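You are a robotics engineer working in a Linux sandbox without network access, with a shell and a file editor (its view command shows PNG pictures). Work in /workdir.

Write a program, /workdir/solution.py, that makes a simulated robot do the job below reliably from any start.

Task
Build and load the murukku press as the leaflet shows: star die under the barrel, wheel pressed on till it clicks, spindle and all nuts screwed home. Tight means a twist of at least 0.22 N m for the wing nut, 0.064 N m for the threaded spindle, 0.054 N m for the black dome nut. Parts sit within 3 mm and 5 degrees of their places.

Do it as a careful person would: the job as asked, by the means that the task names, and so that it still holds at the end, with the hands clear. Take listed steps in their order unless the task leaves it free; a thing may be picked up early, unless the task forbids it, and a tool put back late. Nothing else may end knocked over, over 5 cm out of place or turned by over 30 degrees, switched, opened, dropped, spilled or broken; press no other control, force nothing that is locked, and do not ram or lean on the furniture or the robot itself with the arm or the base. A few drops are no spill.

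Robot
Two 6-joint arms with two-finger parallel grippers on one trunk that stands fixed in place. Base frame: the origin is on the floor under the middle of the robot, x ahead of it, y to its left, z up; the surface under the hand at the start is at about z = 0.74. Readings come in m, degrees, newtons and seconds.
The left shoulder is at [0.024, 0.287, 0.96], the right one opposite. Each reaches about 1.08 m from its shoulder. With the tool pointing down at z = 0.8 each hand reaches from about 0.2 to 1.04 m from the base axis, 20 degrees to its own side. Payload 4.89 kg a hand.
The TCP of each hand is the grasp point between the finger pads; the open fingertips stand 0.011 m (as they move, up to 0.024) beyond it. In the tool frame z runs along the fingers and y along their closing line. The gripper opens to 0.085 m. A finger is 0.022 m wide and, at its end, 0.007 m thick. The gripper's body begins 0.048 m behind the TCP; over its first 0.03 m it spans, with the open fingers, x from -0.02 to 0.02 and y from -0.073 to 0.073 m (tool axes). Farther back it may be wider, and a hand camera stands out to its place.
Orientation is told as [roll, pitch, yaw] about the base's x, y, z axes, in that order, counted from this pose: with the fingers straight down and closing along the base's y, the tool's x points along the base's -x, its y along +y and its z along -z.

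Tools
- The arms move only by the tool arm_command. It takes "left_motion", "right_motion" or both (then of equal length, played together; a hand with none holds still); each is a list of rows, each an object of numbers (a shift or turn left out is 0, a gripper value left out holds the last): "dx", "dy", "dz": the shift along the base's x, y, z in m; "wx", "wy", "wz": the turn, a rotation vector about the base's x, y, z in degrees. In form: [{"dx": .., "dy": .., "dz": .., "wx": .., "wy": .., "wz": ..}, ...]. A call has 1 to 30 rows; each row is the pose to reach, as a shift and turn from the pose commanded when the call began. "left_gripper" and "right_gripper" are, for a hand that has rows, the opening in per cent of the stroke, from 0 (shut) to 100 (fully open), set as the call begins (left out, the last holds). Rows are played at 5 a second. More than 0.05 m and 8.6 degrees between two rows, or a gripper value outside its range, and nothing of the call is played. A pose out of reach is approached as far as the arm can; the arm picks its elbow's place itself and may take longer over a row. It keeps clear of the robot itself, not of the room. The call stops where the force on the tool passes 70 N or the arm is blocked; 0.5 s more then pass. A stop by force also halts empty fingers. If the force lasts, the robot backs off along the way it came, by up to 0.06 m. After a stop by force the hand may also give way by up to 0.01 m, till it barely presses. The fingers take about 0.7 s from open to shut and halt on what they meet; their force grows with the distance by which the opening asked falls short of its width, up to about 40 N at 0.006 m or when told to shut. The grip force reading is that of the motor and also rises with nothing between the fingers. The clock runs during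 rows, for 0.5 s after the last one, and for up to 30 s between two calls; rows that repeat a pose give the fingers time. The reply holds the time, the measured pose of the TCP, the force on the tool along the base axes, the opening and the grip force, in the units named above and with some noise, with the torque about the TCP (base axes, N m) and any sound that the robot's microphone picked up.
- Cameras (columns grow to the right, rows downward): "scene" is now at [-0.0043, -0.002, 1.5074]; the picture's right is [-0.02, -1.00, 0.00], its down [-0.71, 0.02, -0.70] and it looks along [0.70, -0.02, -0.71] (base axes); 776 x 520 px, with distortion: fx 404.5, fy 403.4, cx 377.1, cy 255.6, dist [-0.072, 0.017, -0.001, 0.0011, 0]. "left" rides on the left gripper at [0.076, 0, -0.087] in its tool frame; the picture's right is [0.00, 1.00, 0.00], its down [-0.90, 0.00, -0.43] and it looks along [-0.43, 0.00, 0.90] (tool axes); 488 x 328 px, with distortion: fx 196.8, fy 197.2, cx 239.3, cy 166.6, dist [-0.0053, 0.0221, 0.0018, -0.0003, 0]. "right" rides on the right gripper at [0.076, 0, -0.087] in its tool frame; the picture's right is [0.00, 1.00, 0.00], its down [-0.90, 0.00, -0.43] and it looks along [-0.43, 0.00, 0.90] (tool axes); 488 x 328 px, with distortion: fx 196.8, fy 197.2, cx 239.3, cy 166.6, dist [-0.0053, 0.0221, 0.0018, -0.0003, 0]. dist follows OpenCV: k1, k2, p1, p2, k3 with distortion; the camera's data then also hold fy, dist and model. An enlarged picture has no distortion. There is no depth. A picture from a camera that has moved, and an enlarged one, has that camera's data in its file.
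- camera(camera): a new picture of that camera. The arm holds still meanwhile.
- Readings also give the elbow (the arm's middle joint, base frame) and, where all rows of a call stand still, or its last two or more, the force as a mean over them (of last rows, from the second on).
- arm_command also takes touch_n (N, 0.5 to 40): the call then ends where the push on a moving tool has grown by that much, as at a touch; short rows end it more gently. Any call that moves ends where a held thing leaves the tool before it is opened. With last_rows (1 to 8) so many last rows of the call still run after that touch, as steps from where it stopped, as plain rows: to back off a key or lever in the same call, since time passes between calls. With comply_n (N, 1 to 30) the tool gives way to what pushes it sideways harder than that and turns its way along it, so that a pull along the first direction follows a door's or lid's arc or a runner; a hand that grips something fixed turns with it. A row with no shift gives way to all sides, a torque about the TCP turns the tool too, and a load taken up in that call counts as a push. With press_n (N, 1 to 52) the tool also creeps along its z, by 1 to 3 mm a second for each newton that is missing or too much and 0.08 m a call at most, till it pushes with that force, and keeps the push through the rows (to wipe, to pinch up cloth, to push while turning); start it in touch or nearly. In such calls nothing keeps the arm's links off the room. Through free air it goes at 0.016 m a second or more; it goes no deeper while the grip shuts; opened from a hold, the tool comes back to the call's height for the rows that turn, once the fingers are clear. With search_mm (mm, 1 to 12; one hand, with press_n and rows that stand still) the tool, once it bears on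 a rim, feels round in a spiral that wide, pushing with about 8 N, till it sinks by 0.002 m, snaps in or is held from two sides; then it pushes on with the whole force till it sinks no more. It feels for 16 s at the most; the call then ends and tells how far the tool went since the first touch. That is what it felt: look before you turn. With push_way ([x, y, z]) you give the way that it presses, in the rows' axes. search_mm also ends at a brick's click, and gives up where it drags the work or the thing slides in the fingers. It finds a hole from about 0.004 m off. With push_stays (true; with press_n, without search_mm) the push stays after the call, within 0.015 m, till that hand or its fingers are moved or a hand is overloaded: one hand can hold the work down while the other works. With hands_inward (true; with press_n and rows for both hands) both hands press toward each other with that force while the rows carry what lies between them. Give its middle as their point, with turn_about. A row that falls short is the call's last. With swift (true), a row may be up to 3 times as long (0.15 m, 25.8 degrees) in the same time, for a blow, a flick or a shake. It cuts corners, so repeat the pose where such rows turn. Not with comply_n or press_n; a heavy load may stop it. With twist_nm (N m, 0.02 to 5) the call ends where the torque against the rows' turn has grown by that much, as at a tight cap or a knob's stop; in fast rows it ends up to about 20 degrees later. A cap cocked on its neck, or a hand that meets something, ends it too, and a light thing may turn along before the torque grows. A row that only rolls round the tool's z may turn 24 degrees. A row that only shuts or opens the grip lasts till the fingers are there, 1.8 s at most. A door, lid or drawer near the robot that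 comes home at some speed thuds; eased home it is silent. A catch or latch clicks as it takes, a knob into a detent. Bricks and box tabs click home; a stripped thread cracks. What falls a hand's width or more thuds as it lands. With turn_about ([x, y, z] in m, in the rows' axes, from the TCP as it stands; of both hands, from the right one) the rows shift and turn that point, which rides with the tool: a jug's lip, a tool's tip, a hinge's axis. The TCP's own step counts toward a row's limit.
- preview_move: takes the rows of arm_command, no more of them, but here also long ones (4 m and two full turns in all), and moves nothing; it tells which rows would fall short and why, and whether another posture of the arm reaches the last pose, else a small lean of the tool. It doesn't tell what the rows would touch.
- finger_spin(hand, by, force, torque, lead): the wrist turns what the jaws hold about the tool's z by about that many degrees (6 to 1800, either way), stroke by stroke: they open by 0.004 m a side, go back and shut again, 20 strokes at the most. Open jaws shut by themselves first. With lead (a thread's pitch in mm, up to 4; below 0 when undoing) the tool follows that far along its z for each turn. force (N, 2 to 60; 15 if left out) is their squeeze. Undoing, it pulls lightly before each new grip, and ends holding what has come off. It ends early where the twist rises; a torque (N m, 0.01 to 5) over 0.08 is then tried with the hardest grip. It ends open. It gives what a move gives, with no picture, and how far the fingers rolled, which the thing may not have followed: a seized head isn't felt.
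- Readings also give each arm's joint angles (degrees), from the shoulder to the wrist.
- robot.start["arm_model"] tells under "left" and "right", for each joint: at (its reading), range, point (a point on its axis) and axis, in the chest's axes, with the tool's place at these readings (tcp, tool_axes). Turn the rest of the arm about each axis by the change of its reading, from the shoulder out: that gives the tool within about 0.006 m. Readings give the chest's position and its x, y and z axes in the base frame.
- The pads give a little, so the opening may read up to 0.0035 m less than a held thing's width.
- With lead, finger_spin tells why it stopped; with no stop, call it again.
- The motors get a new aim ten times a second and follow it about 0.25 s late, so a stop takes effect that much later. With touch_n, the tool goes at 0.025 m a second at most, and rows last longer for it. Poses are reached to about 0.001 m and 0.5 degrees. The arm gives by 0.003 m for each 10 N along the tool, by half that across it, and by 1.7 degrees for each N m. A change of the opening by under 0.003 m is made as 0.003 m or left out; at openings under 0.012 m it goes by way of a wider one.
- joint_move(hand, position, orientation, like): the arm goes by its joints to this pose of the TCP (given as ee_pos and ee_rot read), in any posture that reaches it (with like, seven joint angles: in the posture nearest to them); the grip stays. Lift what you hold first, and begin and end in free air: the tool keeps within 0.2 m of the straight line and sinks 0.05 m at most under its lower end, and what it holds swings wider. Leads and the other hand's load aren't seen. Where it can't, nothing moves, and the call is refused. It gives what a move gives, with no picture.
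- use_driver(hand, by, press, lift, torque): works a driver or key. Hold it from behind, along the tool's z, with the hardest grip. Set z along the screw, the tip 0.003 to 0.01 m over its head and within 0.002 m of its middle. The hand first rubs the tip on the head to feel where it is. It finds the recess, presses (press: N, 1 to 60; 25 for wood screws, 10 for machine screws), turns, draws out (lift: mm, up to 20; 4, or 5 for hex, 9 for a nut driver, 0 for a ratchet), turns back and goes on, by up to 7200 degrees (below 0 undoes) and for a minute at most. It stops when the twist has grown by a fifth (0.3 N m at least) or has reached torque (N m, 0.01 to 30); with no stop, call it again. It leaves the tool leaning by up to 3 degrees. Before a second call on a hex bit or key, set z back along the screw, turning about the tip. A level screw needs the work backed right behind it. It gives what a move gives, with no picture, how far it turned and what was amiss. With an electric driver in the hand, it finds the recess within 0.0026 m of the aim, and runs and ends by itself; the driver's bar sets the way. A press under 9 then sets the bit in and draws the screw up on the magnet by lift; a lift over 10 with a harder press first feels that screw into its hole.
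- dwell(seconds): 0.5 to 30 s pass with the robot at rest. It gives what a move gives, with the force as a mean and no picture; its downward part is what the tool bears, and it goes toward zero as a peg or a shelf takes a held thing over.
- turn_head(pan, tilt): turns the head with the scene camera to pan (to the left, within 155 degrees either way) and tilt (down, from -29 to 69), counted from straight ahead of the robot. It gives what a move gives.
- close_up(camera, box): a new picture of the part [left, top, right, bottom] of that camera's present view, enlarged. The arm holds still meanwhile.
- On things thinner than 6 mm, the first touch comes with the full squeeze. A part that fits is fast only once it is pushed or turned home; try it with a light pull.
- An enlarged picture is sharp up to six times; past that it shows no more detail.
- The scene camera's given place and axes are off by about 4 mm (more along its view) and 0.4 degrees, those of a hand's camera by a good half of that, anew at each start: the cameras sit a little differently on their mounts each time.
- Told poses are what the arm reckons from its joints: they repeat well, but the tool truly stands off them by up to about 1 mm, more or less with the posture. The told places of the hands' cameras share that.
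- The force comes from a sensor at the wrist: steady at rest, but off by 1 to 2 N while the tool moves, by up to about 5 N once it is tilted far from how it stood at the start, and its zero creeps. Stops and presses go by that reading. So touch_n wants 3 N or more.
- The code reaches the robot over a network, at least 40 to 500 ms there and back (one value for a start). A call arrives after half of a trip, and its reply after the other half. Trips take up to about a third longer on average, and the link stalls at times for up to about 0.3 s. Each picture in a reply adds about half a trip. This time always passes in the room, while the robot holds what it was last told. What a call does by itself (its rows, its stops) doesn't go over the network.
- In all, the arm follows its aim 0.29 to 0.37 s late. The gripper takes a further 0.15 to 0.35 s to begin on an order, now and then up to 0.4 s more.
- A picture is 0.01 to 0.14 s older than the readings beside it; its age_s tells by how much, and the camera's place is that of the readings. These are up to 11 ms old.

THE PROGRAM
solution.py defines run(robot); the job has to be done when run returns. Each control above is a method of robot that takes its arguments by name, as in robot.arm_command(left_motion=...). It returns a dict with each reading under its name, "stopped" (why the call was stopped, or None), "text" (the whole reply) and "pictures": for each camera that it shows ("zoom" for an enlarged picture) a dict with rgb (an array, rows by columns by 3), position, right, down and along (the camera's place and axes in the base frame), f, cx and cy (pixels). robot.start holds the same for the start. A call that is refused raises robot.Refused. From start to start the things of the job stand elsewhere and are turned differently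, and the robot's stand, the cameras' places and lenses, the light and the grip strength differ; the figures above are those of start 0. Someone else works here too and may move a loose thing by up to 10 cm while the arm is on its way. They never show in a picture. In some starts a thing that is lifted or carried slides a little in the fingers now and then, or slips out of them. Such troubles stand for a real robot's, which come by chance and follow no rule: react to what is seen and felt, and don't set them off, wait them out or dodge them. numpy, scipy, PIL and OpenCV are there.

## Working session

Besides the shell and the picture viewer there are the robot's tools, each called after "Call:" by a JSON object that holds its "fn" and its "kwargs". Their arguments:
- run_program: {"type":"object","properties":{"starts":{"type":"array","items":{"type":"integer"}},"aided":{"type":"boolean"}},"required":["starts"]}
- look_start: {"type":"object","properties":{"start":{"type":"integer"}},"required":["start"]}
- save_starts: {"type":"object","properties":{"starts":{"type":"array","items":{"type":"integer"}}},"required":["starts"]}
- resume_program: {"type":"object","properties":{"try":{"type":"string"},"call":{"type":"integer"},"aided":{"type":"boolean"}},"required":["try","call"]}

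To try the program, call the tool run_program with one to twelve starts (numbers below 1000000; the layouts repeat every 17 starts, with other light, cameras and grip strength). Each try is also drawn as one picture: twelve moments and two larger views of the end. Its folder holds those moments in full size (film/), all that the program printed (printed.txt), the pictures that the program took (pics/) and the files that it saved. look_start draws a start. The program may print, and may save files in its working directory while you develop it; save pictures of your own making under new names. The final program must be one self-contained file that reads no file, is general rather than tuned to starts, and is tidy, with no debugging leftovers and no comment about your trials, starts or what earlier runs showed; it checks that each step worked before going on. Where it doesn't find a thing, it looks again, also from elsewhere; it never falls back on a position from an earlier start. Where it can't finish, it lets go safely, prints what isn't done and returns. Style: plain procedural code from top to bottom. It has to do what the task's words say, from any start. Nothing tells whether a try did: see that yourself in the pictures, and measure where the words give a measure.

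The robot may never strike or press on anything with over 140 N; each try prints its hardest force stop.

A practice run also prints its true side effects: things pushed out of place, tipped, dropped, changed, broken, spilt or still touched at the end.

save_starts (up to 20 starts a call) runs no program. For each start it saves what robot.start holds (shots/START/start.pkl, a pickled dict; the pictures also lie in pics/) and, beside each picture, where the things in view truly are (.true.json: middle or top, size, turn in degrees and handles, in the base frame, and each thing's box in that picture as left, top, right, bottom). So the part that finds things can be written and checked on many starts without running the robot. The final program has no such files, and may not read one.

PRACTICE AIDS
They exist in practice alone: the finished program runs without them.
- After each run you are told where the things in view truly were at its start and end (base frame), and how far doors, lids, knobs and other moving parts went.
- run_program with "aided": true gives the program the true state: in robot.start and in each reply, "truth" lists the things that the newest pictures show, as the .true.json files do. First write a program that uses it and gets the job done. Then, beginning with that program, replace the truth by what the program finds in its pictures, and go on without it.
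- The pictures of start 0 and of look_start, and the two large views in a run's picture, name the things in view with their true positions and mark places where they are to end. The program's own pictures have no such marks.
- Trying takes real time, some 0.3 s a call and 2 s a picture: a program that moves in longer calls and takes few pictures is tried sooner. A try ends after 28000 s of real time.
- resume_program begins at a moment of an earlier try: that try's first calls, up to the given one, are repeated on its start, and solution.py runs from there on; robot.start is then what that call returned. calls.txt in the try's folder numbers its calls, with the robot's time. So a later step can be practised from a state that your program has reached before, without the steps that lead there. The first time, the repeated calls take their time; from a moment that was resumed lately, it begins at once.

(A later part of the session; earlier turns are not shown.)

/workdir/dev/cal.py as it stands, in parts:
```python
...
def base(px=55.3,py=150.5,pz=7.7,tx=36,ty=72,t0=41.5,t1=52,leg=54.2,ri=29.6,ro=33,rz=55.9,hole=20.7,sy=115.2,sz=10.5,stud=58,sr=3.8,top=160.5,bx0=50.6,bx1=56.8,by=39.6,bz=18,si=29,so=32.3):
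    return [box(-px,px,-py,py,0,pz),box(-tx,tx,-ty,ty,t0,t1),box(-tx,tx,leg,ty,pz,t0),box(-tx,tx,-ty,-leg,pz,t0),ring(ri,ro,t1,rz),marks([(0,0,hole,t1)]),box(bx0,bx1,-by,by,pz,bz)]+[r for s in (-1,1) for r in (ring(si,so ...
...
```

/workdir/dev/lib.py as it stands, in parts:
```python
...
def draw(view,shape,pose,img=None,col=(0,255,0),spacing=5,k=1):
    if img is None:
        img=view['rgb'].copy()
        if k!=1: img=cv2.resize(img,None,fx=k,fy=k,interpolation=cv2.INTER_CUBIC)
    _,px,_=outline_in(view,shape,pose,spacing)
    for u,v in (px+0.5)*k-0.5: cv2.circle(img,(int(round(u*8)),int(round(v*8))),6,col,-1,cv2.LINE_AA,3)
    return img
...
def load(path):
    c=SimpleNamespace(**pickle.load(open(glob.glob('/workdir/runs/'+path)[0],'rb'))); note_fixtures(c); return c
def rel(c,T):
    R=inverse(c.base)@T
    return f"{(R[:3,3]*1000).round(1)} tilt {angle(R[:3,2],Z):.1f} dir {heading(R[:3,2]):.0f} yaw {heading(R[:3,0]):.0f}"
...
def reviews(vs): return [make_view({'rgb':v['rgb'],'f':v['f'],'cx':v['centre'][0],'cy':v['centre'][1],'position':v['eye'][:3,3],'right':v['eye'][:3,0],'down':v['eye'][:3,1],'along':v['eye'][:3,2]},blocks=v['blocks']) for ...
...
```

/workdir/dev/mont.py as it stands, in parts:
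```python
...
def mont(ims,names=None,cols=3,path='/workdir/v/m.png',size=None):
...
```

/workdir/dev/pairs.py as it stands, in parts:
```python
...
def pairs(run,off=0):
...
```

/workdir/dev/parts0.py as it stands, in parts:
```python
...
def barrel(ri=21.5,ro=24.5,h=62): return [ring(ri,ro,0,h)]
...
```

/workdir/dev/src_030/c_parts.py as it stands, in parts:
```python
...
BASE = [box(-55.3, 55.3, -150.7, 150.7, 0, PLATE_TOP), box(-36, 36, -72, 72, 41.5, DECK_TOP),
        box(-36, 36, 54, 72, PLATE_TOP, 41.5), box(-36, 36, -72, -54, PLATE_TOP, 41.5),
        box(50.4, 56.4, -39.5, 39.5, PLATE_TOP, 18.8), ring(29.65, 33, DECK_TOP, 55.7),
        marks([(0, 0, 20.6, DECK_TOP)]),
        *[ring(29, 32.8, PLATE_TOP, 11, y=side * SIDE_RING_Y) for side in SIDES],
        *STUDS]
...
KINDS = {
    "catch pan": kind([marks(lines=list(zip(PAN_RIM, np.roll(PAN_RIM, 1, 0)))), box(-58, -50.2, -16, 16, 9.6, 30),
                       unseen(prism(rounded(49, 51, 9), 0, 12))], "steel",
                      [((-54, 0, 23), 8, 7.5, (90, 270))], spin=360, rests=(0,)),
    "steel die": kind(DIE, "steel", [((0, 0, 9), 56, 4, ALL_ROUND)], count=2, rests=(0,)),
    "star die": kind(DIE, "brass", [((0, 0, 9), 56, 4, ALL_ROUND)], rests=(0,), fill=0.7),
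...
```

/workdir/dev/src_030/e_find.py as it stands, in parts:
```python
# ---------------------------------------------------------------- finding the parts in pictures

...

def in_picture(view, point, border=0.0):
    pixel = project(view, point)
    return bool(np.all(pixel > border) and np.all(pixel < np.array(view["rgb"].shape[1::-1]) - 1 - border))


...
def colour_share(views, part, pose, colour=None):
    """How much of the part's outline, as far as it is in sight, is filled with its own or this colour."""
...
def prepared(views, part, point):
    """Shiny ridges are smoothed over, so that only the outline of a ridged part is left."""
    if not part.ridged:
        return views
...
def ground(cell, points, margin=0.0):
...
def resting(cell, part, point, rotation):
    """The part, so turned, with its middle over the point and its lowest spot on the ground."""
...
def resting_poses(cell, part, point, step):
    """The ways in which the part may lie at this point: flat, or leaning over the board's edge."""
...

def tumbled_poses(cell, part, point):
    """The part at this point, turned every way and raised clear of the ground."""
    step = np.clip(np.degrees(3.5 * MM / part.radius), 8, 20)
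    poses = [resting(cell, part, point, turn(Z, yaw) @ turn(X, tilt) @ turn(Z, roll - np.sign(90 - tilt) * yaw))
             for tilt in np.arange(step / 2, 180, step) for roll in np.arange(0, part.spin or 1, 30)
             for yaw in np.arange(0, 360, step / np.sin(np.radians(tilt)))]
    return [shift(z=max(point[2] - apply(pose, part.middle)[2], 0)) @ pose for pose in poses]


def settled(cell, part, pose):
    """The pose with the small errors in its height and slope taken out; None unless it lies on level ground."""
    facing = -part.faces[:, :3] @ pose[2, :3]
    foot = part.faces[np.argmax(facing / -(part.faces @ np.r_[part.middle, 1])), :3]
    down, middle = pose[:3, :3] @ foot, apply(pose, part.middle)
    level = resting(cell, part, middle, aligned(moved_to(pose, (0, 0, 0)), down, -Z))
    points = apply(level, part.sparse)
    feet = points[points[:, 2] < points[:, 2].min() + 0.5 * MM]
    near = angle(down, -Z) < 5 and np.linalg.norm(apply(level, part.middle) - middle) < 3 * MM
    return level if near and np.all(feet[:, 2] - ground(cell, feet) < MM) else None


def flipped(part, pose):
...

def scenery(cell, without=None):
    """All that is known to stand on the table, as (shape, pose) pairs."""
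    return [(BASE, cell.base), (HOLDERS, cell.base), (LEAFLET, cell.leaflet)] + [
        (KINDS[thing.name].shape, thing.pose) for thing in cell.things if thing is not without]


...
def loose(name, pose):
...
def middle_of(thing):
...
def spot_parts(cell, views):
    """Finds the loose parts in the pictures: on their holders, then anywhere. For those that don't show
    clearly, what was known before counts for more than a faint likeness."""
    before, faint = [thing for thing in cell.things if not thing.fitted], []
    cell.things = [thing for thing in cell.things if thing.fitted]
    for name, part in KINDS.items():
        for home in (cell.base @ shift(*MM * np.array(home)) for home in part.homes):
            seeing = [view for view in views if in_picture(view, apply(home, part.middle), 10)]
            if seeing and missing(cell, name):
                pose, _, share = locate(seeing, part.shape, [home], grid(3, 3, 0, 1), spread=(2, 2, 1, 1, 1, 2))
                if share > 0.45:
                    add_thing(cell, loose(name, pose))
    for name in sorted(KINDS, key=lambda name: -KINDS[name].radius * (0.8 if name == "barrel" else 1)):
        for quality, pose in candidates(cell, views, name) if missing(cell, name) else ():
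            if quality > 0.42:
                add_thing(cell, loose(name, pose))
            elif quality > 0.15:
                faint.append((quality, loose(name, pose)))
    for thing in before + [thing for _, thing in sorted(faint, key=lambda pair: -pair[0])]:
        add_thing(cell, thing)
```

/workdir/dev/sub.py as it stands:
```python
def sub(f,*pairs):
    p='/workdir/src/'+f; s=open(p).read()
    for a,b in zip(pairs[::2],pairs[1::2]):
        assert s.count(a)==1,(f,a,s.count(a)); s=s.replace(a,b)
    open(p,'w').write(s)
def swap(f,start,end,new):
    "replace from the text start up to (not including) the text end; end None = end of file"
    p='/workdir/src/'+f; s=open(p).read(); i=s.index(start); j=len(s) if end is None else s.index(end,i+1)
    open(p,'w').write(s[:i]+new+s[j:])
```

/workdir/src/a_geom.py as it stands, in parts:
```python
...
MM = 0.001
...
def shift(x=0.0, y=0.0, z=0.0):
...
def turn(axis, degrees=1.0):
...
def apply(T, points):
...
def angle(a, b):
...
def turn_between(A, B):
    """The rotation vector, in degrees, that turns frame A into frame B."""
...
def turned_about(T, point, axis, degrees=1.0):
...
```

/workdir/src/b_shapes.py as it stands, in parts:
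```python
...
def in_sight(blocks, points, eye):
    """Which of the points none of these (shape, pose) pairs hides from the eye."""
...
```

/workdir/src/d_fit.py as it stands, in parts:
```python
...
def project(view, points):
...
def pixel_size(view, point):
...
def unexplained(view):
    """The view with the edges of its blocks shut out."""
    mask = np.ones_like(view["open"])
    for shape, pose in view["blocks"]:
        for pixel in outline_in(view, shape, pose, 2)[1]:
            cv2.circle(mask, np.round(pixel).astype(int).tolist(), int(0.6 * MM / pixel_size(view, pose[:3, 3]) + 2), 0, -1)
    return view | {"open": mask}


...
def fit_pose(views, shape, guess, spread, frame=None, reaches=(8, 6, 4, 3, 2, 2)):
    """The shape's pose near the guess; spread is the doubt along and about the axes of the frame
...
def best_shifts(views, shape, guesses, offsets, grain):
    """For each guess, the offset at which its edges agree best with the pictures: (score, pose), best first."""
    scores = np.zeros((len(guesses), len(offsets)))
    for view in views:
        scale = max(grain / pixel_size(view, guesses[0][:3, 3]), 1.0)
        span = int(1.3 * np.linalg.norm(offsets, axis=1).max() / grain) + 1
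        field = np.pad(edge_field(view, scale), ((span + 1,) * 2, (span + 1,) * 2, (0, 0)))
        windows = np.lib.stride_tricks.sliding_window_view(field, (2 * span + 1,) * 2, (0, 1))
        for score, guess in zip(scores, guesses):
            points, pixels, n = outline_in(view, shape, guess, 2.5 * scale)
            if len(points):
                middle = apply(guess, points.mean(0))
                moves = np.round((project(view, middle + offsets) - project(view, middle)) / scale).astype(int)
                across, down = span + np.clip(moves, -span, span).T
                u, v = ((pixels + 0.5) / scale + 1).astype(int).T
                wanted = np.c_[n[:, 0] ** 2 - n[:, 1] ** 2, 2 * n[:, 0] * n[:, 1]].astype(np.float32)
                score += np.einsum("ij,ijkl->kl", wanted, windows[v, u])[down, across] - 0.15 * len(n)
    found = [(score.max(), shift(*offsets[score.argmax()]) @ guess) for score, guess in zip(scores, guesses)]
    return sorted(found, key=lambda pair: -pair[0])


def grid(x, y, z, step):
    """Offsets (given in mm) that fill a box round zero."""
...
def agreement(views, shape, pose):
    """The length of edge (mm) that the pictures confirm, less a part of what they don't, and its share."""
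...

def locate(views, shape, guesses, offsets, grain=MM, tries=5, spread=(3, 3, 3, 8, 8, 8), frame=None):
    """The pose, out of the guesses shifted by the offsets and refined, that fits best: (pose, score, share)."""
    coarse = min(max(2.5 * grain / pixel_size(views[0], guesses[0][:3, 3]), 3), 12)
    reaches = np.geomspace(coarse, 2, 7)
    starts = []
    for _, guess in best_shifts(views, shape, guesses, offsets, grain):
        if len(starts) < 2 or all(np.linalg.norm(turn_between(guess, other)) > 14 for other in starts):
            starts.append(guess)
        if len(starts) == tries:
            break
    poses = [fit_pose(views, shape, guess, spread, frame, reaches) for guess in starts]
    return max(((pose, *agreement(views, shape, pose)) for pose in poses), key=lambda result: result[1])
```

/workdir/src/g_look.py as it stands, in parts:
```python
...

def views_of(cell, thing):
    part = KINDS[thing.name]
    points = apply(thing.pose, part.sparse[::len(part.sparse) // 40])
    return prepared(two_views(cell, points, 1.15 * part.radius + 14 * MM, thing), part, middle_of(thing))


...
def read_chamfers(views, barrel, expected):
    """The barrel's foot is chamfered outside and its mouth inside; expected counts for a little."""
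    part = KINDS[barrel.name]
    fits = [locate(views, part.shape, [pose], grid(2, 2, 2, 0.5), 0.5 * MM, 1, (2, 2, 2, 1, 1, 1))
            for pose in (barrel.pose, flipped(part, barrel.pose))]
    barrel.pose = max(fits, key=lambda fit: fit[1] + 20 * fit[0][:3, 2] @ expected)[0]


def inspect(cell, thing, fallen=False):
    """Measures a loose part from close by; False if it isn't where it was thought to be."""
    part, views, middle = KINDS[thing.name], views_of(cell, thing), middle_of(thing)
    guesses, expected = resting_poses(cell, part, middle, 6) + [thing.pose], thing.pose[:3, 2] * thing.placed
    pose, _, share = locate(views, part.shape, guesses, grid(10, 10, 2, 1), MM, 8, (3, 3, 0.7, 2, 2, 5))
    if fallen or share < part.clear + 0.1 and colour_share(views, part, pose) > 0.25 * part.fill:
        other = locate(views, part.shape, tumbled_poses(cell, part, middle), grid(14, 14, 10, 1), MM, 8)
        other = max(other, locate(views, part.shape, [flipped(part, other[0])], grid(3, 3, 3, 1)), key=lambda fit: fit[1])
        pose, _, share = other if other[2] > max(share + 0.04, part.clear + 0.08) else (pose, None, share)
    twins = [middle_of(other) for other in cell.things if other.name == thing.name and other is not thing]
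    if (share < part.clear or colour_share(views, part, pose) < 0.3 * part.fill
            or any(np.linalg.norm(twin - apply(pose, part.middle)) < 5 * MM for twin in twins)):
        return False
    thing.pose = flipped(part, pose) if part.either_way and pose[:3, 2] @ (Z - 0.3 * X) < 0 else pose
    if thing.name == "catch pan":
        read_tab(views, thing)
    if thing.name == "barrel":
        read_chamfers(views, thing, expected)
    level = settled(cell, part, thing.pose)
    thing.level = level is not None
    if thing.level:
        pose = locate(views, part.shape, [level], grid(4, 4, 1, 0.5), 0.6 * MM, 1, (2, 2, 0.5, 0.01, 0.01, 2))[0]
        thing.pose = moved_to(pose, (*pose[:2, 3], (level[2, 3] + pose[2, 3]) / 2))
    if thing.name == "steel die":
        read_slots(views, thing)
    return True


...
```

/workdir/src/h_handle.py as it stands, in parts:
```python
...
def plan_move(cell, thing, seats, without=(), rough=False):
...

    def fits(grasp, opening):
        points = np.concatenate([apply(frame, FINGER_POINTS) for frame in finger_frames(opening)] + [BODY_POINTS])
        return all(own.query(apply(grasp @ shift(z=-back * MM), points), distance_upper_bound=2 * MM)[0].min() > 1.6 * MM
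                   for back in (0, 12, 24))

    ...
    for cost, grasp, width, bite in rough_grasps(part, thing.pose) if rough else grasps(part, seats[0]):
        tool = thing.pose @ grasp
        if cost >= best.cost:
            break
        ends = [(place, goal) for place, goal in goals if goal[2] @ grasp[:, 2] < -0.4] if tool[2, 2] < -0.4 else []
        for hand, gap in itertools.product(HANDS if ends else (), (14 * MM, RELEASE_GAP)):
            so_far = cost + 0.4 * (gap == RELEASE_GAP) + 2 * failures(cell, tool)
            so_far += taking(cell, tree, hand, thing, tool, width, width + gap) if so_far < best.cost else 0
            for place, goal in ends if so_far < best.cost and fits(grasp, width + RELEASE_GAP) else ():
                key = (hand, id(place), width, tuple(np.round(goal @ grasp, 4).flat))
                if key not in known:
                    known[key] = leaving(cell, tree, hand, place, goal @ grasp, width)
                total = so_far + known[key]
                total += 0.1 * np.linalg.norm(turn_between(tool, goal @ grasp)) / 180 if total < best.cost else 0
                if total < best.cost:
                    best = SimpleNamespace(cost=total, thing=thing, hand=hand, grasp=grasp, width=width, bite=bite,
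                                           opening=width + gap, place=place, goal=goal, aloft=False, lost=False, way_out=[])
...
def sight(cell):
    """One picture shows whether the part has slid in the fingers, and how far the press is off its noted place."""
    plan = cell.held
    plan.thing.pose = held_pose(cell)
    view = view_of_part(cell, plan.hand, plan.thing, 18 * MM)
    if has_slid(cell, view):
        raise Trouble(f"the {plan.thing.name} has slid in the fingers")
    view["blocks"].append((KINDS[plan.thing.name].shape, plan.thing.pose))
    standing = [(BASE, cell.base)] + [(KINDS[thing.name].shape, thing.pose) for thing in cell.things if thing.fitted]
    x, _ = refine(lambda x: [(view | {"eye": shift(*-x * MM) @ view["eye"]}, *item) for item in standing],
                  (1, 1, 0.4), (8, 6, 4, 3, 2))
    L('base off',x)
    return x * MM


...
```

View /workdir/v/m.png

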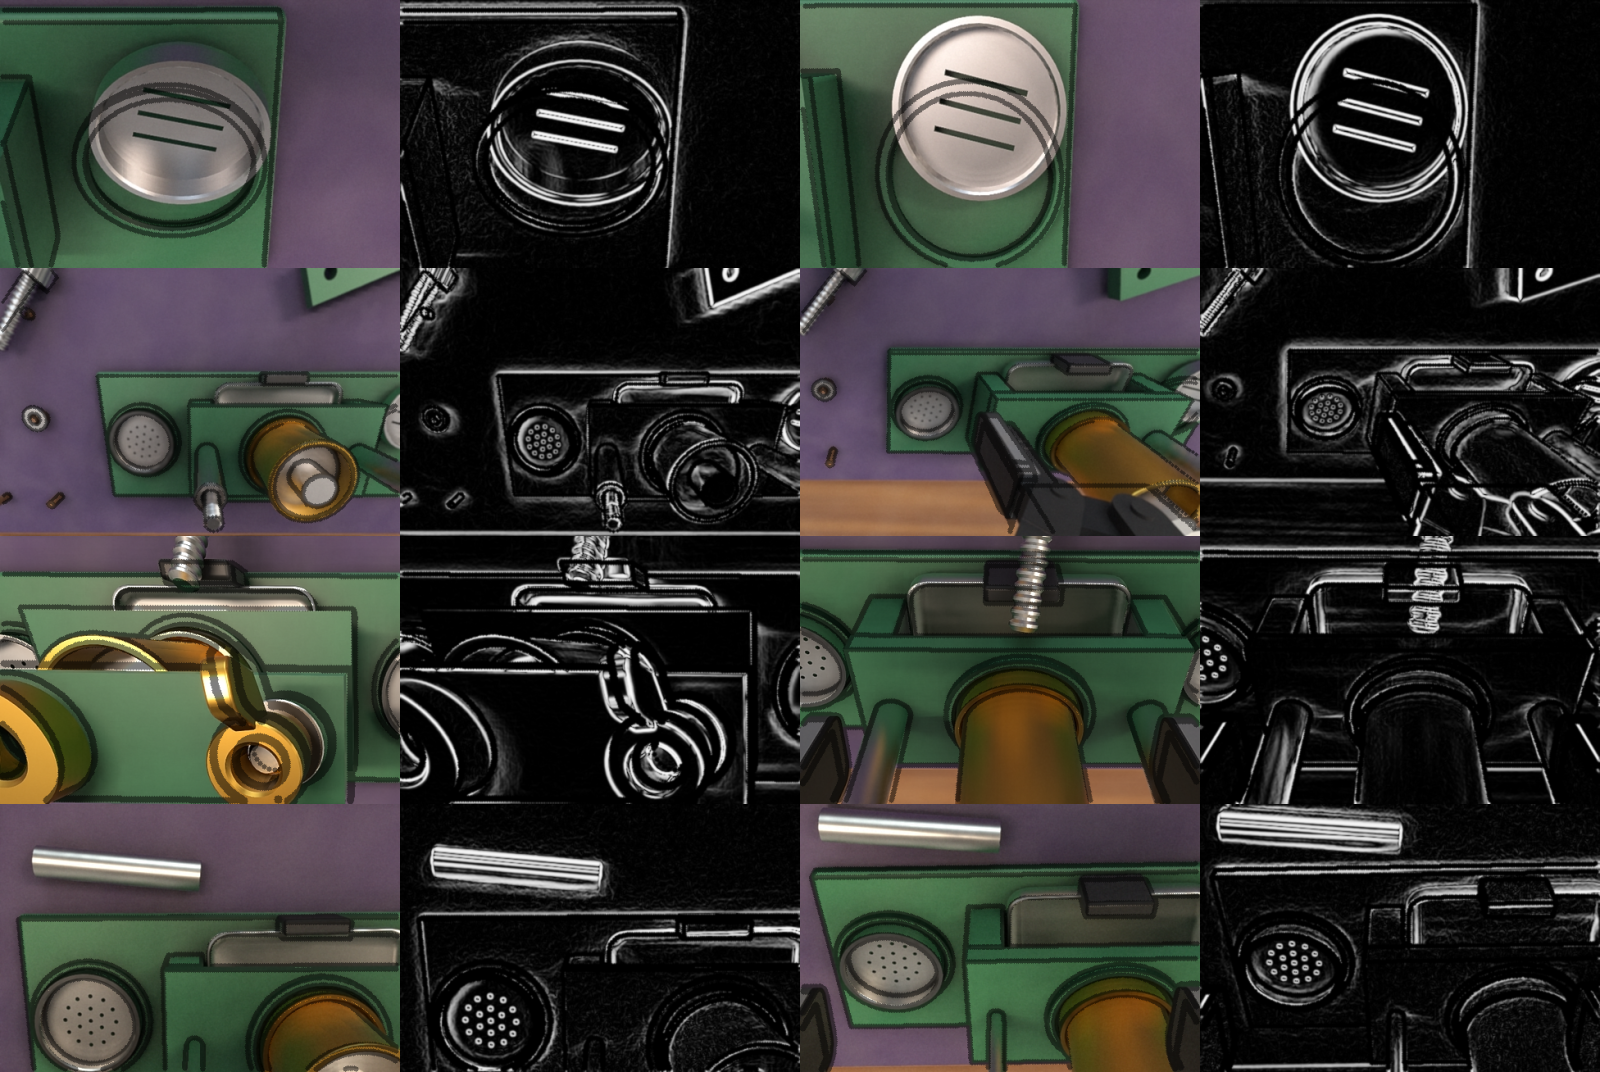

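```bash
cd /workdir; cat > /tmp/e.py <<'E'
exec(open('/workdir/dev/sub.py').read())
sub('d_fit.py','int(0.6 * MM / pixel_size(view, pose[:3, 3]) + 2)','int(0.7 * MM / pixel_size(view, pose[:3, 3]) + 3)')
swap('d_fit.py','def locate(','# ---------------------------------------------------------------- finding' if 0 else None,'''def fits(views, shape, guesses, offsets, grain=MM, tries=5, spread=(3, 3, 3, 8, 8, 8), frame=None):
    """The most promising of the guesses, shifted by the offsets and refined."""
    coarse = min(max(2.5 * grain / pixel_size(views[0], guesses[0][:3, 3]), 3), 12)
    starts = []
    for _, guess in best_shifts(views, shape, guesses, offsets, grain):
        if len(starts) < 2 or all(np.linalg.norm(turn_between(guess, other)) > 14 for other in starts):
            starts.append(guess)
        if len(starts) == tries:
            break
    return [fit_pose(views, shape, guess, spread, frame, np.geomspace(coarse, 2, 7)) for guess in starts]


def locate(views, shape, *search):
    """The best of the fits: (pose, score, share)."""
    return max(((pose, *agreement(views, shape, pose)) for pose in fits(views, shape, *search)), key=lambda fit: fit[1])


''')
sub('e_find.py','grid(3, 3, 0, 1), spread=(2, 2, 1, 1, 1, 2))','grid(3, 3, 0, 1), MM, 1, (2, 2, 1, 1, 1, 2))')
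swap('e_find.py','def tumbled_poses','def settled','''def tumbled_poses(cell, part, point, step=15):
    """The part at this point, turned every way and raised clear of the ground."""
    poses = [resting(cell, part, point, turn(Z, yaw) @ turn(X, tilt) @ turn(Z, roll - np.sign(90 - tilt) * yaw))
             for tilt in range(0, 181, step) for roll in range(0, part.spin or 1, 20)
             for yaw in np.linspace(0, 360, int(360 / step * np.sin(np.radians(tilt))) + 1, endpoint=False)]
    return [shift(z=max(point[2] - apply(pose, part.middle)[2], 0)) @ pose for pose in poses]


''')
sub('e_find.py','''def in_picture(view, point, border=0.0):
    pixel = project(view, point)
    return bool(np.all(pixel > border) and np.all(pixel < np.array(view["rgb"].shape[1::-1]) - 1 - border))
''','''def in_picture(view, points, border=0.0):
    pixels = project(view, points)
    return np.all((pixels > border) & (pixels < np.array(view["rgb"].shape[1::-1]) - 1 - border), -1)
''')
sub('g_look.py','''    fits = [locate(views, part.shape, [pose], grid(2, 2, 2, 0.5), 0.5 * MM, 1, (2, 2, 2, 1, 1, 1))
            for pose in (barrel.pose, flipped(part, barrel.pose))]
    barrel.pose = max(fits, key''','''    ways = [locate(views, part.shape, [pose], grid(2, 2, 2, 0.5), 0.5 * MM, 1, (2, 2, 2, 1, 1, 1))
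            for pose in (barrel.pose, flipped(part, barrel.pose))]
    barrel.pose = max(ways, key''')
sub('h_handle.py','def fits(grasp, opening)','def passes(grasp, opening)','and fits(grasp, width','and passes(grasp, width')
swap('g_look.py','def inspect(','    thing.pose = flipped(part, pose) if','''def possible(cell, views, thing, pose):
    """Whether the part could be at this pose: in no other's place, sunk in nothing, well in sight and of its colour."""
    part, points = KINDS[thing.name], apply(pose, KINDS[thing.name].sparse) + 2.5 * MM * Z
    twins = [middle_of(other) for other in cell.things if other.name == thing.name and other is not thing]
    free = in_sight(the_press(cell), points, points + 0.1 * MM) & (points[:, 2] > ground(cell, points))
    shown = max(np.mean(in_sight(view["blocks"], points, view["eye"][:3, 3]) & in_picture(view, points)) for view in views)
    return (all(np.linalg.norm(twin - apply(pose, part.middle)) > 5 * MM for twin in twins) and free.mean() > 0.88
            and shown > 0.45 and colour_share(views, part, pose) > 0.3 * part.fill)


def fit_tumbled(cell, views, thing):
    """The best fit of a part that may lie any way round and on anything: (pose, score, share), or None."""
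    part, clean = KINDS[thing.name], [unexplained(view) for view in views]
    grain, found = max(part.radius / MM / 15, 1), []
    for rise in (-14 * MM, 14 * MM):
        guesses = tumbled_poses(cell, part, middle_of(thing) + rise * Z)
        for rough in fits(clean, part.shape, guesses, grid(30, 30, 14, grain), grain * MM, 6):
            for pose in (rough, flipped(part, rough)):
                fit = locate(clean, part.shape, [pose], grid(*[3 * grain] * 3, grain / 2), grain * MM / 2, 1)
                found += [fit] * possible(cell, views, thing, fit[0])
    return found and locate(views, part.shape, [max(found, key=lambda fit: fit[1])[0]], grid(0, 0, 0, 1), MM / 2, 1)


def inspect(cell, thing, fallen=False):
    """Measures a loose part from close by; False if it isn't where it was thought to be."""
    part, views = KINDS[thing.name], views_of(cell, thing, (14 + 16 * fallen) * MM)
    guesses, expected = resting_poses(cell, part, middle_of(thing), 6) + [thing.pose], thing.pose[:3, 2] * thing.placed
    pose, _, share = locate(views, part.shape, guesses, grid(10, 10, 2, 1), MM, 8, (3, 3, 0.7, 2, 2, 5))
    share *= possible(cell, views, thing, pose)
    if fallen or share < part.clear + 0.1:
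        other = fit_tumbled(cell, views, thing)
        pose, _, share = other if other and other[2] > max(share + 0.04, part.clear + 0.08) else (pose, None, share)
    if share < part.clear:
        return False
''')
sub('g_look.py','def views_of(cell, thing):','def views_of(cell, thing, margin=14 * MM):','1.15 * part.radius + 14 * MM, thing)','1.15 * part.radius + margin, thing)')
sub('e_find.py','''def scenery(cell, without=None):''','''def the_press(cell):
    """The press as far as it is built, as (shape, pose) pairs."""
    return [(BASE, cell.base)] + [(KINDS[thing.name].shape, thing.pose) for thing in cell.things if thing.fitted]


def scenery(cell, without=None):''')
sub('h_handle.py','''    standing = [(BASE, cell.base)] + [(KINDS[thing.name].shape, thing.pose) for thing in cell.things if thing.fitted]
''','','for item in standing]','for item in the_press(cell)]')
E
python3 /tmp/e.py; tail -5 src/d_fit.py; head -3 src/e_find.py
cat > dev/fev.py <<'E'
"fev.py [patterns]: inspect on the saved pictures of fallen parts"
exec(open('/workdir/dev/lib.py').read())
from multiprocessing import Pool
import os
cv2.setNumThreads(1)
def one(f):
    global views_of,fit_tumbled
    d=pickle.load(open(f,'rb')); c=SimpleNamespace(**d['cell']); n=d['name']; part=KINDS[n]; tr=d['truth']
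    loosed=[t for t in c.things if t.name==n and not t.fitted]; c.things=[t for t in c.things if not any(t is x for x in loosed[:1])]
    th=loose(n,shift(*d['mid']-part.middle)); th.pose=shift(z=max(0,c.base[2,3]-0.005-d['mid'][2]))@th.pose
    vs=prepared([v|{'blocks':v['blocks']+scenery(c)} for v in reviews(d['views'])],part,d['mid']); views_of=lambda *a: vs
    t0=time.time(); ok=inspect(c,th); R=lambda p:(apply(inverse(c.base),p)*1000).round(0)
    good=ok and tr and np.linalg.norm(middle_of(th)-tr['centre'])<0.004 and min(abs(angle(th.pose[:3,2],Z)-x) for x in ([tr['tilt'],180-tr['tilt']] if part.either_way else [tr['tilt']]))<6
    near=tr and np.linalg.norm(d['mid']-tr['centre'])<0.05
    return f"{os.path.basename(f)[:-4]} {n} {'ok' if good else 'WRONG' if ok else 'MISSED' if near else 'none'} {time.time()-t0:.0f}s guess {R(d['mid'])} "+(f"fit {R(middle_of(th))} tilt {angle(th.pose[:3,2],Z):.0f} sh {agreement(vs,part.shape,th.pose)[1]:.2f} " if ok else '')+(f"true {R(tr['centre'])} {tr['tilt']}" if tr else ''),[(draw(v,part.shape,th.pose,spacing=7) if ok else v['rgb'],os.path.basename(f)) for v in vs] if not good and (ok or near) else []
F=[f for f in sorted(glob.glob('/workdir/dev/fall/*.pkl')) if len(sys.argv)<2 or any(p in f for p in sys.argv[1:])]; A=[]
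with Pool(2) as P:
    for t,ims in P.imap(one,F): print(t,flush=True); A+=ims
if A: mont([i for i,n in A[:24]],[n for i,n in A[:24]],cols=4,size=(400,268))
E
OMP_NUM_THREADS=1 python3 dev/fev.py
```

```text
def locate(views, shape, *search):
    """The best of the fits: (pose, score, share)."""
    return max(((pose, *agreement(views, shape, pose)) for pose in fits(views, shape, *search)), key=lambda fit: fit[1])


# ---------------------------------------------------------------- finding the parts in pictures

# Colours as log(red / green), log(blue / green) and log(brightness), each relative to the mat's.multiprocessing.pool.RemoteTraceback: 
"""
Traceback (most recent call last):
  File "/workdir/dev/fev.py", line 12, in one
    t0=time.time(); ok=inspect(c,th); R=lambda p:(apply(inverse(c.base),p)*1000).round(0)
                       ~~~~~~~^^^^^^
  File "/workdir/src/g_look.py", line 215, in inspect
    other = fit_tumbled(cell, views, thing)
  File "/workdir/src/g_look.py", line 204, in fit_tumbled
    found += [fit] * possible(cell, views, thing, fit[0])
             ~~~~~~^~~~~~~~~~~~~~~~~~~~~~~~~~~~~~~~~~~~~~
TypeError: can't multiply sequence by non-int of type 'numpy.bool'
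"""

The above exception was the direct cause of the following exception:

Traceback (most recent call last):
  File "/workdir/dev/fev.py", line 18, in <module>
    for t,ims in P.imap(one,F): print(t,flush=True); A+=ims
                 ~~~~~~^^^^^^^
TypeError: can't multiply sequence by non-int of type 'numpy.bool'
```

```bash
cd /workdir; cat > /tmp/e.py <<'E'
exec(open('/workdir/dev/sub.py').read())
swap('g_look.py','def fit_tumbled','def inspect','''def fit_tumbled(cell, views, thing):
    """The best fit of a part that may lie any way round and on anything: (pose, score, share), or None."""
    part, clean = KINDS[thing.name], [unexplained(view) for view in views]
    grain = max(part.radius / MM / 15, 1)
    rough = [pose for rise in (-14 * MM, 14 * MM) for pose in fits(
        clean, part.shape, tumbled_poses(cell, part, middle_of(thing) + rise * Z), grid(30, 30, 14, grain), grain * MM, 6)]
    fine = [locate(clean, part.shape, [pose], grain * grid(3, 3, 3, 0.5), grain * MM / 2, 1)
            for pose in rough + [flipped(part, pose) for pose in rough]]
    for pose, _, _ in sorted(fine, key=lambda fit: -fit[1]):
        if possible(cell, views, thing, pose):
            return locate(views, part.shape, [pose], grid(0, 0, 0, 1), MM / 2, 1)
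    return None


''')
E
python3 /tmp/e.py; OMP_NUM_THREADS=1 python3 dev/fev.py
```

```text
030_2_0125 star die none 14s guess [-5.  3. 65.] 
030_2_0142 star die ok 1s guess [-104.   -1.    9.] fit [-101.   -4.    6.] tilt 0 sh 0.76 true [-100.   -5.    6.] 0
030_2_0181 barrel none 16s guess [-5. -0. 93.] true [-3. 70. 83.] 0
030_2_0208 barrel ok 3s guess [-13.  63.  79.] fit [-4. 71. 83.] tilt 0 sh 0.74 true [-3. 70. 83.] 0
030_2_0212 barrel ok 17s guess [-8. 70. 90.] fit [-3. 71. 82.] tilt 0 sh 0.72 true [-3. 70. 83.] 0
030_2_0265 dough none 18s guess [-1. -0. 73.] 
030_2_0282 dough ok 3s guess [-99.  32.  21.] fit [-97.  32.  19.] tilt 0 sh 0.80 true [-96.  31.  18.] 0
030_2_0321 piston none 16s guess [ -2.  -0. 107.] 
030_2_0339 piston ok 2s guess [144.  19.  -0.] fit [148.  20.   6.] tilt 0 sh 0.77 true [148.  17.   6.] 0
030_2_0378 sleeve none 9s guess [-6. 59. 99.] true [-78.  49.  18.] 76
030_2_0382 sleeve MISSED 10s guess [  53. -264.   47.] true [  61. -267.   42.] 0
030_2_0457 sleeve none 9s guess [ -6. -57.  99.] true [-75. -46.  42.] 0
030_2_0485 sleeve MISSED 10s guess [-52. -75.   4.] true [-80. -98.   8.] 90
030_2_0489 sleeve none 10s guess [ 75.  50. 143.] 
030_2_0493 sleeve none 10s guess [-50. -55.  53.] true [-80. -98.   8.] 90
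030_2_0497 sleeve none 9s guess [-34. -66.  24.] true [-80. -98.   8.] 90
030_2_0521 sleeve none 11s guess [-219. -201.   20.] 
030_2_0539 sleeve WRONG 10s guess [ -89. -105.   18.] fit [-79. -97.  13.] tilt 90 sh 0.57 true [-80. -98.   8.] 90
030_2_0553 sleeve ok 2s guess [-176.  -44.   46.] fit [-170.  -43.   42.] tilt 0 sh 0.66 true [-169.  -44.   42.] 0
030_2_0593 bridge none 39s guess [ 15.   3. 125.] 
030_2_0597 bridge none 39s guess [-5.  1. 18.] 
030_2_0614 bridge ok 2s guess [-180.   55.   13.] fit [-172.   51.   12.] tilt 0 sh 0.80 true [-171.   50.   11.] 0
030_2_0703 wing nut none 113s guess [ -5.  59. 171.] 
030_2_0721 wing nut ok 3s guess [-126.   49.   18.] fit [-125.   49.   10.] tilt 180 sh 0.70 true [-124.   48.   10.] 180
030_2_0725 wing nut MISSED 113s guess [ 104. -245.   11.] true [ 110. -245.    8.] 90
030_2_0739 wing nut ok 3s guess [-143. -360.   11.] fit [-139. -360.    9.] tilt 0 sh 0.69 true [-140. -361.   10.] 0
030_2_0805 spindle none 13s guess [  8.   4. 146.] 
030_2_0809 spindle none 13s guess [-10.  -8.  33.] true [-86.   7.  27.] 120
030_2_0813 spindle none 12s guess [-0.  5. 10.] true [-86.   7.  27.] 120
030_4_0106 steel die MISSED 14s guess [ -4. 117.  20.] true [-25. 118.  18.] 0
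030_4_0134 steel die MISSED 11s guess [-16. 126.  12.] true [-25. 118.  18.] 0
030_4_0138 steel die ok 10s guess [-34. 114.  50.] fit [-24. 120.  19.] tilt 0 sh 0.75 true [-25. 118.  18.] 0
030_4_0142 steel die none 10s guess [-41. 102.  86.] true [-25. 118.  18.] 0
030_4_0179 steel die MISSED 11s guess [-202. -192.    9.] true [-201. -194.    6.] 0
030_4_0288 star die ok 9s guess [-3.  2. 57.] fit [-18.   9.  62.] tilt 0 sh 0.72 true [-19.   8.  62.] 0
030_4_0306 star die none 10s guess [ 40. 420.   1.] 
030_4_0319 star die ok 10s guess [-22.  10.  68.] fit [-18.   9.  62.] tilt 0 sh 0.59 true [-19.   8.  62.] 0
030_4_0323 star die ok 0s guess [-19.  10.  61.] fit [-18.   9.  62.] tilt 0 sh 0.65 true [-19.   8.  62.] 0
030_4_0380 dough none 13s guess [-3. -1. 69.] 
030_4_0397 dough ok 2s guess [-93.  39.  21.] fit [-92.  39.  18.] tilt 0 sh 0.77 true [-93.  39.  18.] 180
030_4_0507 bridge none 31s guess [-12.  -0. 148.] 
030_4_0511 bridge none 30s guess [ 32.  23. -61.] 
030_4_0529 bridge ok 30s guess [-150.   86.   14.] fit [-141.   82.   11.] tilt 180 sh 0.85 true [-142.   81.   11.] 180
030_4_0542 bridge none 30s guess [-36. -66.  52.] 
030_4_0546 bridge none 30s guess [-28.  75.  38.] 
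030_4_0550 bridge none 29s guess [ 29. -17. -64.] 
030_4_0554 bridge none 30s guess [ 33. -16. -58.] 
030_4_0558 bridge none 29s guess [ 29. -16. -59.] 
030_6_0088 steel die none 11s guess [  -5. -112.   20.] true [ -22. -164.   13.] 16
030_6_0106 steel die MISSED 10s guess [-207.    3.   11.] true [-204.   -1.    6.] 0
```

```bash
cd /workdir; cat > /tmp/e.py <<'E'
exec(open('/workdir/dev/sub.py').read())
sub('g_look.py','grain = max(part.radius / MM / 15, 1)','grain = max(part.radius / MM / 15, 1.5)')
sub('e_find.py','def tumbled_poses(cell, part, point, step=15):','def tumbled_poses(cell, part, point):',
'''    poses = [resting(cell, part, point, turn(Z, yaw) @ turn(X, tilt) @ turn(Z, roll''','''    step = 15 if part.radius > 20 * MM else 20
    poses = [resting(cell, part, point, turn(Z, yaw) @ turn(X, tilt) @ turn(Z, roll''','range(0, part.spin or 1, 20)','range(0, part.spin or 1, step + 10)')
sub('d_fit.py','''                moves = np.round((project(view, middle + offsets) - project(view, middle)) / scale).astype(int)
                across, down = span + np.clip(moves, -span, span).T
''','''                moves = np.round((project(view, middle + offsets) - project(view, middle)) / scale).astype(int)
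                across, down = span + np.clip(moves, -span, span).T
''')
E
python3 /tmp/e.py; sed -i 's/for x in loosed\[:1\]/for x in loosed/' dev/fev.py; cat > /tmp/t.py <<'E'
exec(open('/workdir/dev/lib.py').read())
for f in ('030_4_0106','030_4_0134','030_2_0485','030_2_0539'):
    d=pickle.load(open(f'dev/fall/{f}.pkl','rb')); c=SimpleNamespace(**d['cell']); n=d['name']; part=KINDS[n]; c.things=[t for t in c.things if t.fitted or t.name!=n]
    th=loose(n,shift(*d['mid']-part.middle)); vs=[v|{'blocks':v['blocks']+scenery(c)} for v in reviews(d['views'])]; clean=[unexplained(v) for v in vs]
    grain=max(part.radius/MM/15,1.5); print(f,(apply(inverse(c.base),d['truth']['centre'])*1000).round())
    for rise in(-.014,.014):
        G=tumbled_poses(c,part,middle_of(th)+rise*Z); B=best_shifts(clean,part.shape,G,grid(30,30,14,grain),grain*MM)
        for s,p in B[:4]: print('  coarse',round(s),rel(c,p@shift(*part.middle)))
        for p in fits(clean,part.shape,G,grid(30,30,14,grain),grain*MM,6): print('    ',rel(c,p@shift(*part.middle)),np.round(agreement(clean,part.shape,p),2),possible(c,vs,th,p))
    T=shift(*d['truth']['centre'])@(turn(Z,175)@turn(X,90) if n=='sleeve' else np.eye(4))@shift(*-part.middle); p,s,sh=locate(clean,part.shape,[T],grid(2,2,2,1),MM,1); print(' true',rel(c,p@shift(*part.middle)),s,sh,possible(c,vs,th,p),best_shifts(clean,part.shape,[p],grid(2,2,2,grain),grain*MM)[0][0])
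E
OMP_NUM_THREADS=1 python3 /tmp/t.py
```

```text
030_4_0106 [-25. 118.  18.]
  coarse 89 [-20.6 119.4  13.8] tilt 150.1 dir -30 yaw 4
  coarse 89 [-20.6 119.4  13.8] tilt 150.1 dir 0 yaw -0
  coarse 87 [-20.6 119.4  15.1] tilt 165.1 dir 13 yaw -1
  coarse 87 [-20.6 119.4  13.8] tilt 150.0 dir 30 yaw -4
     [-21.4 119.7  12.7] tilt 155.1 dir -31 yaw 2 [2.65 0.4 ] True
     [-21.4 119.3  12.5] tilt 155.0 dir 6 yaw -0 [-11.96   0.38] True
     [-21.3 119.3  15. ] tilt 173.0 dir 16 yaw -0 [-19.81   0.37] True
     [-22.  119.4  13.5] tilt 156.0 dir 35 yaw -2 [6.   0.41] True
     [-20.8 119.6  13.5] tilt 40.1 dir 166 yaw 4 [-82.56   0.29] False
     [-22.7 119.1  13.1] tilt 139.6 dir 14 yaw -5 [-21.29   0.37] False
  coarse 92 [-22.5 119.4  19.5] tilt 29.9 dir -180 yaw -0
  coarse 90 [-22.5 119.4  19.5] tilt 29.9 dir 150 yaw 4
  coarse 89 [-22.5 119.4  19.5] tilt 15.0 dir -141 yaw -1
  coarse 89 [-24.3 119.4  23.2] tilt 165.1 dir -39 yaw 1
     [-23.1 119.5  19.4] tilt 26.6 dir -179 yaw -0 [-84.05   0.3 ] True
     [-23.3 119.5  19.8] tilt 28.8 dir 148 yaw 3 [-33.12   0.36] True
     [-23.3 119.9  19. ] tilt 11.3 dir -142 yaw -1 [5.22 0.41] True
     [-23.7 119.7  21.4] tilt 168.9 dir -31 yaw 1 [-58.26   0.32] True
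     [-24.1 119.6  21.9] tilt 167.6 dir 69 yaw -0 [-62.72   0.32] True
     [-22.3 119.4  22.9] tilt 151.1 dir 2 yaw -0 [-125.76    0.22] True
 true [-23.6 119.8  18.2] tilt 0.1 dir 17 yaw -0 158.32534782814218 0.5788324790186928 True 81.5388345044264
030_4_0134 [-25. 118.  18.]
  coarse 108 [-23.5 118.9  17.5] tilt 150.1 dir -30 yaw 4
  coarse 107 [-23.5 118.9  16.9] tilt 29.9 dir 150 yaw 4
  coarse 104 [-21.7 120.8  11.9] tilt 150.0 dir 30 yaw -4
  coarse 104 [-23.5 118.9  18.9] tilt 165.1 dir 13 yaw -1
     [-23.5 119.   16.4] tilt 150.4 dir -30 yaw 3 [-21.95   0.37] True
     [-23.2 119.1  16.2] tilt 29.9 dir 149 yaw 3 [-37.91   0.36] False
     [-22.3 120.2  12.5] tilt 152.9 dir 29 yaw -3 [-14.63   0.38] False
     [-23.5 118.6  16.7] tilt 169.7 dir 23 yaw -0 [-51.48   0.33] True
     [-23.5 119.3  19.9] tilt 29.7 dir 121 yaw 4 [-73.     0.33] True
     [-22.9 120.2  16. ] tilt 150.3 dir -58 yaw 4 [-50.93   0.34] True
  coarse 118 [-23.5 120.8  20.8] tilt 15.0 dir -141 yaw -1
  coarse 115 [-25.4 118.9  22.7] tilt 29.9 dir -180 yaw -0
  coarse 114 [-23.5 118.9  20.8] tilt 14.9 dir 115 yaw 1
  coarse 113 [-23.5 118.9  20.8] tilt 14.9 dir 167 yaw 0
     [-23.5 120.1  19.4] tilt 9.9 dir -145 yaw -1 [58.3   0.45] True
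     [-24.3 119.4  20.9] tilt 27.0 dir 178 yaw -0 [-54.06   0.35] True
     [-23.6 119.4  19.4] tilt 12.4 dir 123 yaw 1 [39.61  0.44] True
     [-24.1 120.2  20.6] tilt 27.6 dir 151 yaw 3 [-25.01   0.38] True
     [-22.8 118.9  14.5] tilt 165.9 dir -21 yaw 1 [-45.92   0.34] True
     [-23.7 118.9  17.3] tilt 167.4 dir 67 yaw -1 [-55.87   0.33] True
 true [-23.8 119.9  18.3] tilt 0.2 dir 48 yaw -0 224.971563662368 0.6191701885330577 True 106.19968306195886
030_2_0485 [-80. -98.   8.]
  coarse 16 [-71.4 -61.4  29.1] tilt 150.1 dir -30 yaw 4
  coarse 15 [-77.  -61.4  45.9] tilt 150.0 dir 0 yaw -0
  coarse 15 [-71.4 -69.8  41.8] tilt 120.0 dir 64 yaw -12
  coarse 14 [-63.1 -95.   -3.4] tilt 89.9 dir 83 yaw 173
     [-71.1 -62.4  29.4] tilt 149.9 dir -32 yaw 3 [-109.33    0.17] False
     [-76.2 -61.4  46.4] tilt 149.6 dir -0 yaw -0 [-135.67    0.12] False
     [-71.3 -69.5  41.3] tilt 120.0 dir 65 yaw -12 [-148.4    0.1] True
     [-63.2 -94.7  -4.5] tilt 87.4 dir 84 yaw 174 [-109.17    0.17] False
     [-65.  -86.2  -5.5] tilt 90.9 dir -91 yaw -1 [-117.4     0.19] False
     [-68.6 -78.3  35.1] tilt 134.8 dir 56 yaw -9 [-104.34    0.21] False
  coarse 16 [-71.4 -61.4  29.1] tilt 150.1 dir -30 yaw 4
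  coarse 15 [-77.  -61.4  45.9] tilt 150.0 dir 0 yaw -0
  coarse 15 [-71.4 -69.8  41.8] tilt 120.0 dir 64 yaw -12
  coarse 14 [-79.9 -97.7  10.1] tilt 74.9 dir 90 yaw -0
     [-71.1 -62.4  29.4] tilt 149.9 dir -32 yaw 3 [-109.33    0.17] False
     [-76.2 -61.4  46.4] tilt 149.6 dir -0 yaw -0 [-135.67    0.12] False
     [-71.3 -69.5  41.3] tilt 120.0 dir 65 yaw -12 [-148.4    0.1] True
     [-79.6 -97.8   9.9] tilt 74.6 dir 88 yaw -2 [-125.89    0.15] False
     [-68.6 -78.3  35.1] tilt 134.8 dir 56 yaw -9 [-104.34    0.21] False
     [-82.5 -99.3  15.7] tilt 89.4 dir 81 yaw 171 [-113.67    0.18] True
 true [-80.1 -97.    7. ] tilt 89.0 dir 85 yaw 175 -39.14104772011544 0.3286150879155625 True 16.514677715678122
030_2_0539 [-80. -98.   8.]
  coarse 32 [-80.9 -96.2  10.6] tilt 89.9 dir 83 yaw 173
  coarse 31 [-80.9 -96.2  10.6] tilt 90.1 dir -90 yaw -0
  coarse 31 [-78.1 -99.    7.2] tilt 104.9 dir 75 yaw -11
  coarse 31 [-80.9 -96.2   7.2] tilt 105.1 dir -90 yaw -0
     [-80.9 -97.3   8.3] tilt 90.0 dir 84 yaw 174 [122.66   0.68] True
     [-80.  -96.6   9. ] tilt 86.1 dir -93 yaw -3 [-1.64  0.4 ] True
     [-78.  -98.9   4.3] tilt 97.6 dir 79 yaw -9 [74.3   0.54] False
     [-79.9 -95.5   6. ] tilt 102.8 dir -91 yaw -1 [-16.43   0.37] False
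     [-76.  -97.6   3.4] tilt 74.1 dir -105 yaw -11 [-50.53   0.31] False
     [-80.5 -96.4   6.6] tilt 76.6 dir 90 yaw -0 [-13.15   0.37] False
  coarse 31 [-83.7 -99.   17.8] tilt 104.9 dir 75 yaw -11
  coarse 30 [-86.4 -93.4  17.8] tilt 90.1 dir -90 yaw -0
  coarse 30 [-83.6 -93.4  17.8] tilt 89.9 dir 83 yaw 173
  coarse 29 [ -89.2 -101.8   45.8] tilt 104.9 dir 90 yaw -0
     [-82.9 -97.   17.9] tilt 102.0 dir 75 yaw -12 [-37.91   0.33] True
     [-85.7 -95.1  16.1] tilt 89.3 dir -89 yaw 1 [-51.69   0.28] True
     [-82.7 -95.8  17.8] tilt 90.7 dir 84 yaw 174 [18.93  0.44] True
     [ -89.6 -101.4   45.6] tilt 104.6 dir 89 yaw -1 [-137.58    0.15] True
     [-91.3 -97.3  17.3] tilt 107.1 dir -76 yaw 10 [-83.8    0.25] True
     [-86.8 -98.3  37.1] tilt 119.1 dir 80 yaw -6 [-105.04    0.21] True
 true [-77.8 -98.    4.2] tilt 89.6 dir 85 yaw 175 114.78289838411942 0.6568334154040497 False 31.142879412563946
```

```bash
cd /workdir; cat > /tmp/e.py <<'E'
exec(open('/workdir/dev/sub.py').read())
sub('g_look.py','''grid(30, 30, 14, grain), grain * MM, 6)]
    fine = [locate(clean, part.shape, [pose], grain * grid(3, 3, 3, 0.5), grain * MM / 2, 1)
            for pose''','''grid(30, 30, 14, grain), grain * MM, 4)]
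    turns = [turned_about(np.eye(4), part.middle, axis / MM) for axis in grid(14, 14, 7 * bool(part.spin), 7)]
    fine = [locate(clean, part.shape, pose @ np.array(turns), grain * grid(3, 3, 4, 0.5), grain * MM / 2.5, 2)
            for pose''')
E
python3 /tmp/e.py; OMP_NUM_THREADS=1 python3 dev/fev.py 4_01 2_0485 2_0539 2_0382 2_0725 6_0106 4_0288 4_0319 4_0529 2_0212 2_0703 4_0542 2_0809 2_0493
```

```text
030_2_0212 barrel ok 24s guess [-8. 70. 90.] fit [-3. 71. 82.] tilt 0 sh 0.73 true [-3. 70. 83.] 0
030_2_0382 sleeve ok 2s guess [  53. -264.   47.] fit [  61. -264.   41.] tilt 0 sh 0.62 true [  61. -267.   42.] 0
030_2_0485 sleeve MISSED 14s guess [-52. -75.   4.] true [-80. -98.   8.] 90
030_2_0493 sleeve none 14s guess [-50. -55.  53.] true [-80. -98.   8.] 90
030_2_0539 sleeve ok 14s guess [ -89. -105.   18.] fit [-80. -97.   8.] tilt 90 sh 0.42 true [-80. -98.   8.] 90
030_2_0703 wing nut none 49s guess [ -5.  59. 171.] 
030_2_0725 wing nut ok 4s guess [ 104. -245.   11.] fit [ 109. -243.    8.] tilt 90 sh 0.67 true [ 110. -245.    8.] 90
030_2_0809 spindle WRONG 17s guess [-10.  -8.  33.] fit [-37.   1.  39.] tilt 119 sh 0.44 true [-86.   7.  27.] 120
030_4_0106 steel die ok 20s guess [ -4. 117.  20.] fit [-24. 120.  18.] tilt 0 sh 0.69 true [-25. 118.  18.] 0
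030_4_0134 steel die ok 20s guess [-16. 126.  12.] fit [-24. 120.  18.] tilt 0 sh 0.72 true [-25. 118.  18.] 0
030_4_0138 steel die WRONG 20s guess [-34. 114.  50.] fit [-23. 120.  18.] tilt 12 sh 0.54 true [-25. 118.  18.] 0
030_4_0142 steel die none 21s guess [-41. 102.  86.] true [-25. 118.  18.] 0
030_4_0179 steel die ok 1s guess [-202. -192.    9.] fit [-200. -194.    6.] tilt 0 sh 0.62 true [-201. -194.    6.] 0
030_4_0288 star die ok 19s guess [-3.  2. 57.] fit [-18.   9.  62.] tilt 0 sh 0.72 true [-19.   8.  62.] 0
030_4_0319 star die ok 21s guess [-22.  10.  68.] fit [-18.   9.  62.] tilt 0 sh 0.59 true [-19.   8.  62.] 0
030_4_0529 bridge ok 54s guess [-150.   86.   14.] fit [-141.   82.   11.] tilt 180 sh 0.85 true [-142.   81.   11.] 180
030_4_0542 bridge none 53s guess [-36. -66.  52.] 
030_6_0106 steel die ok 1s guess [-207.    3.   11.] fit [-204.   -0.    6.] tilt 0 sh 0.69 true [-204.   -1.    6.] 0
```

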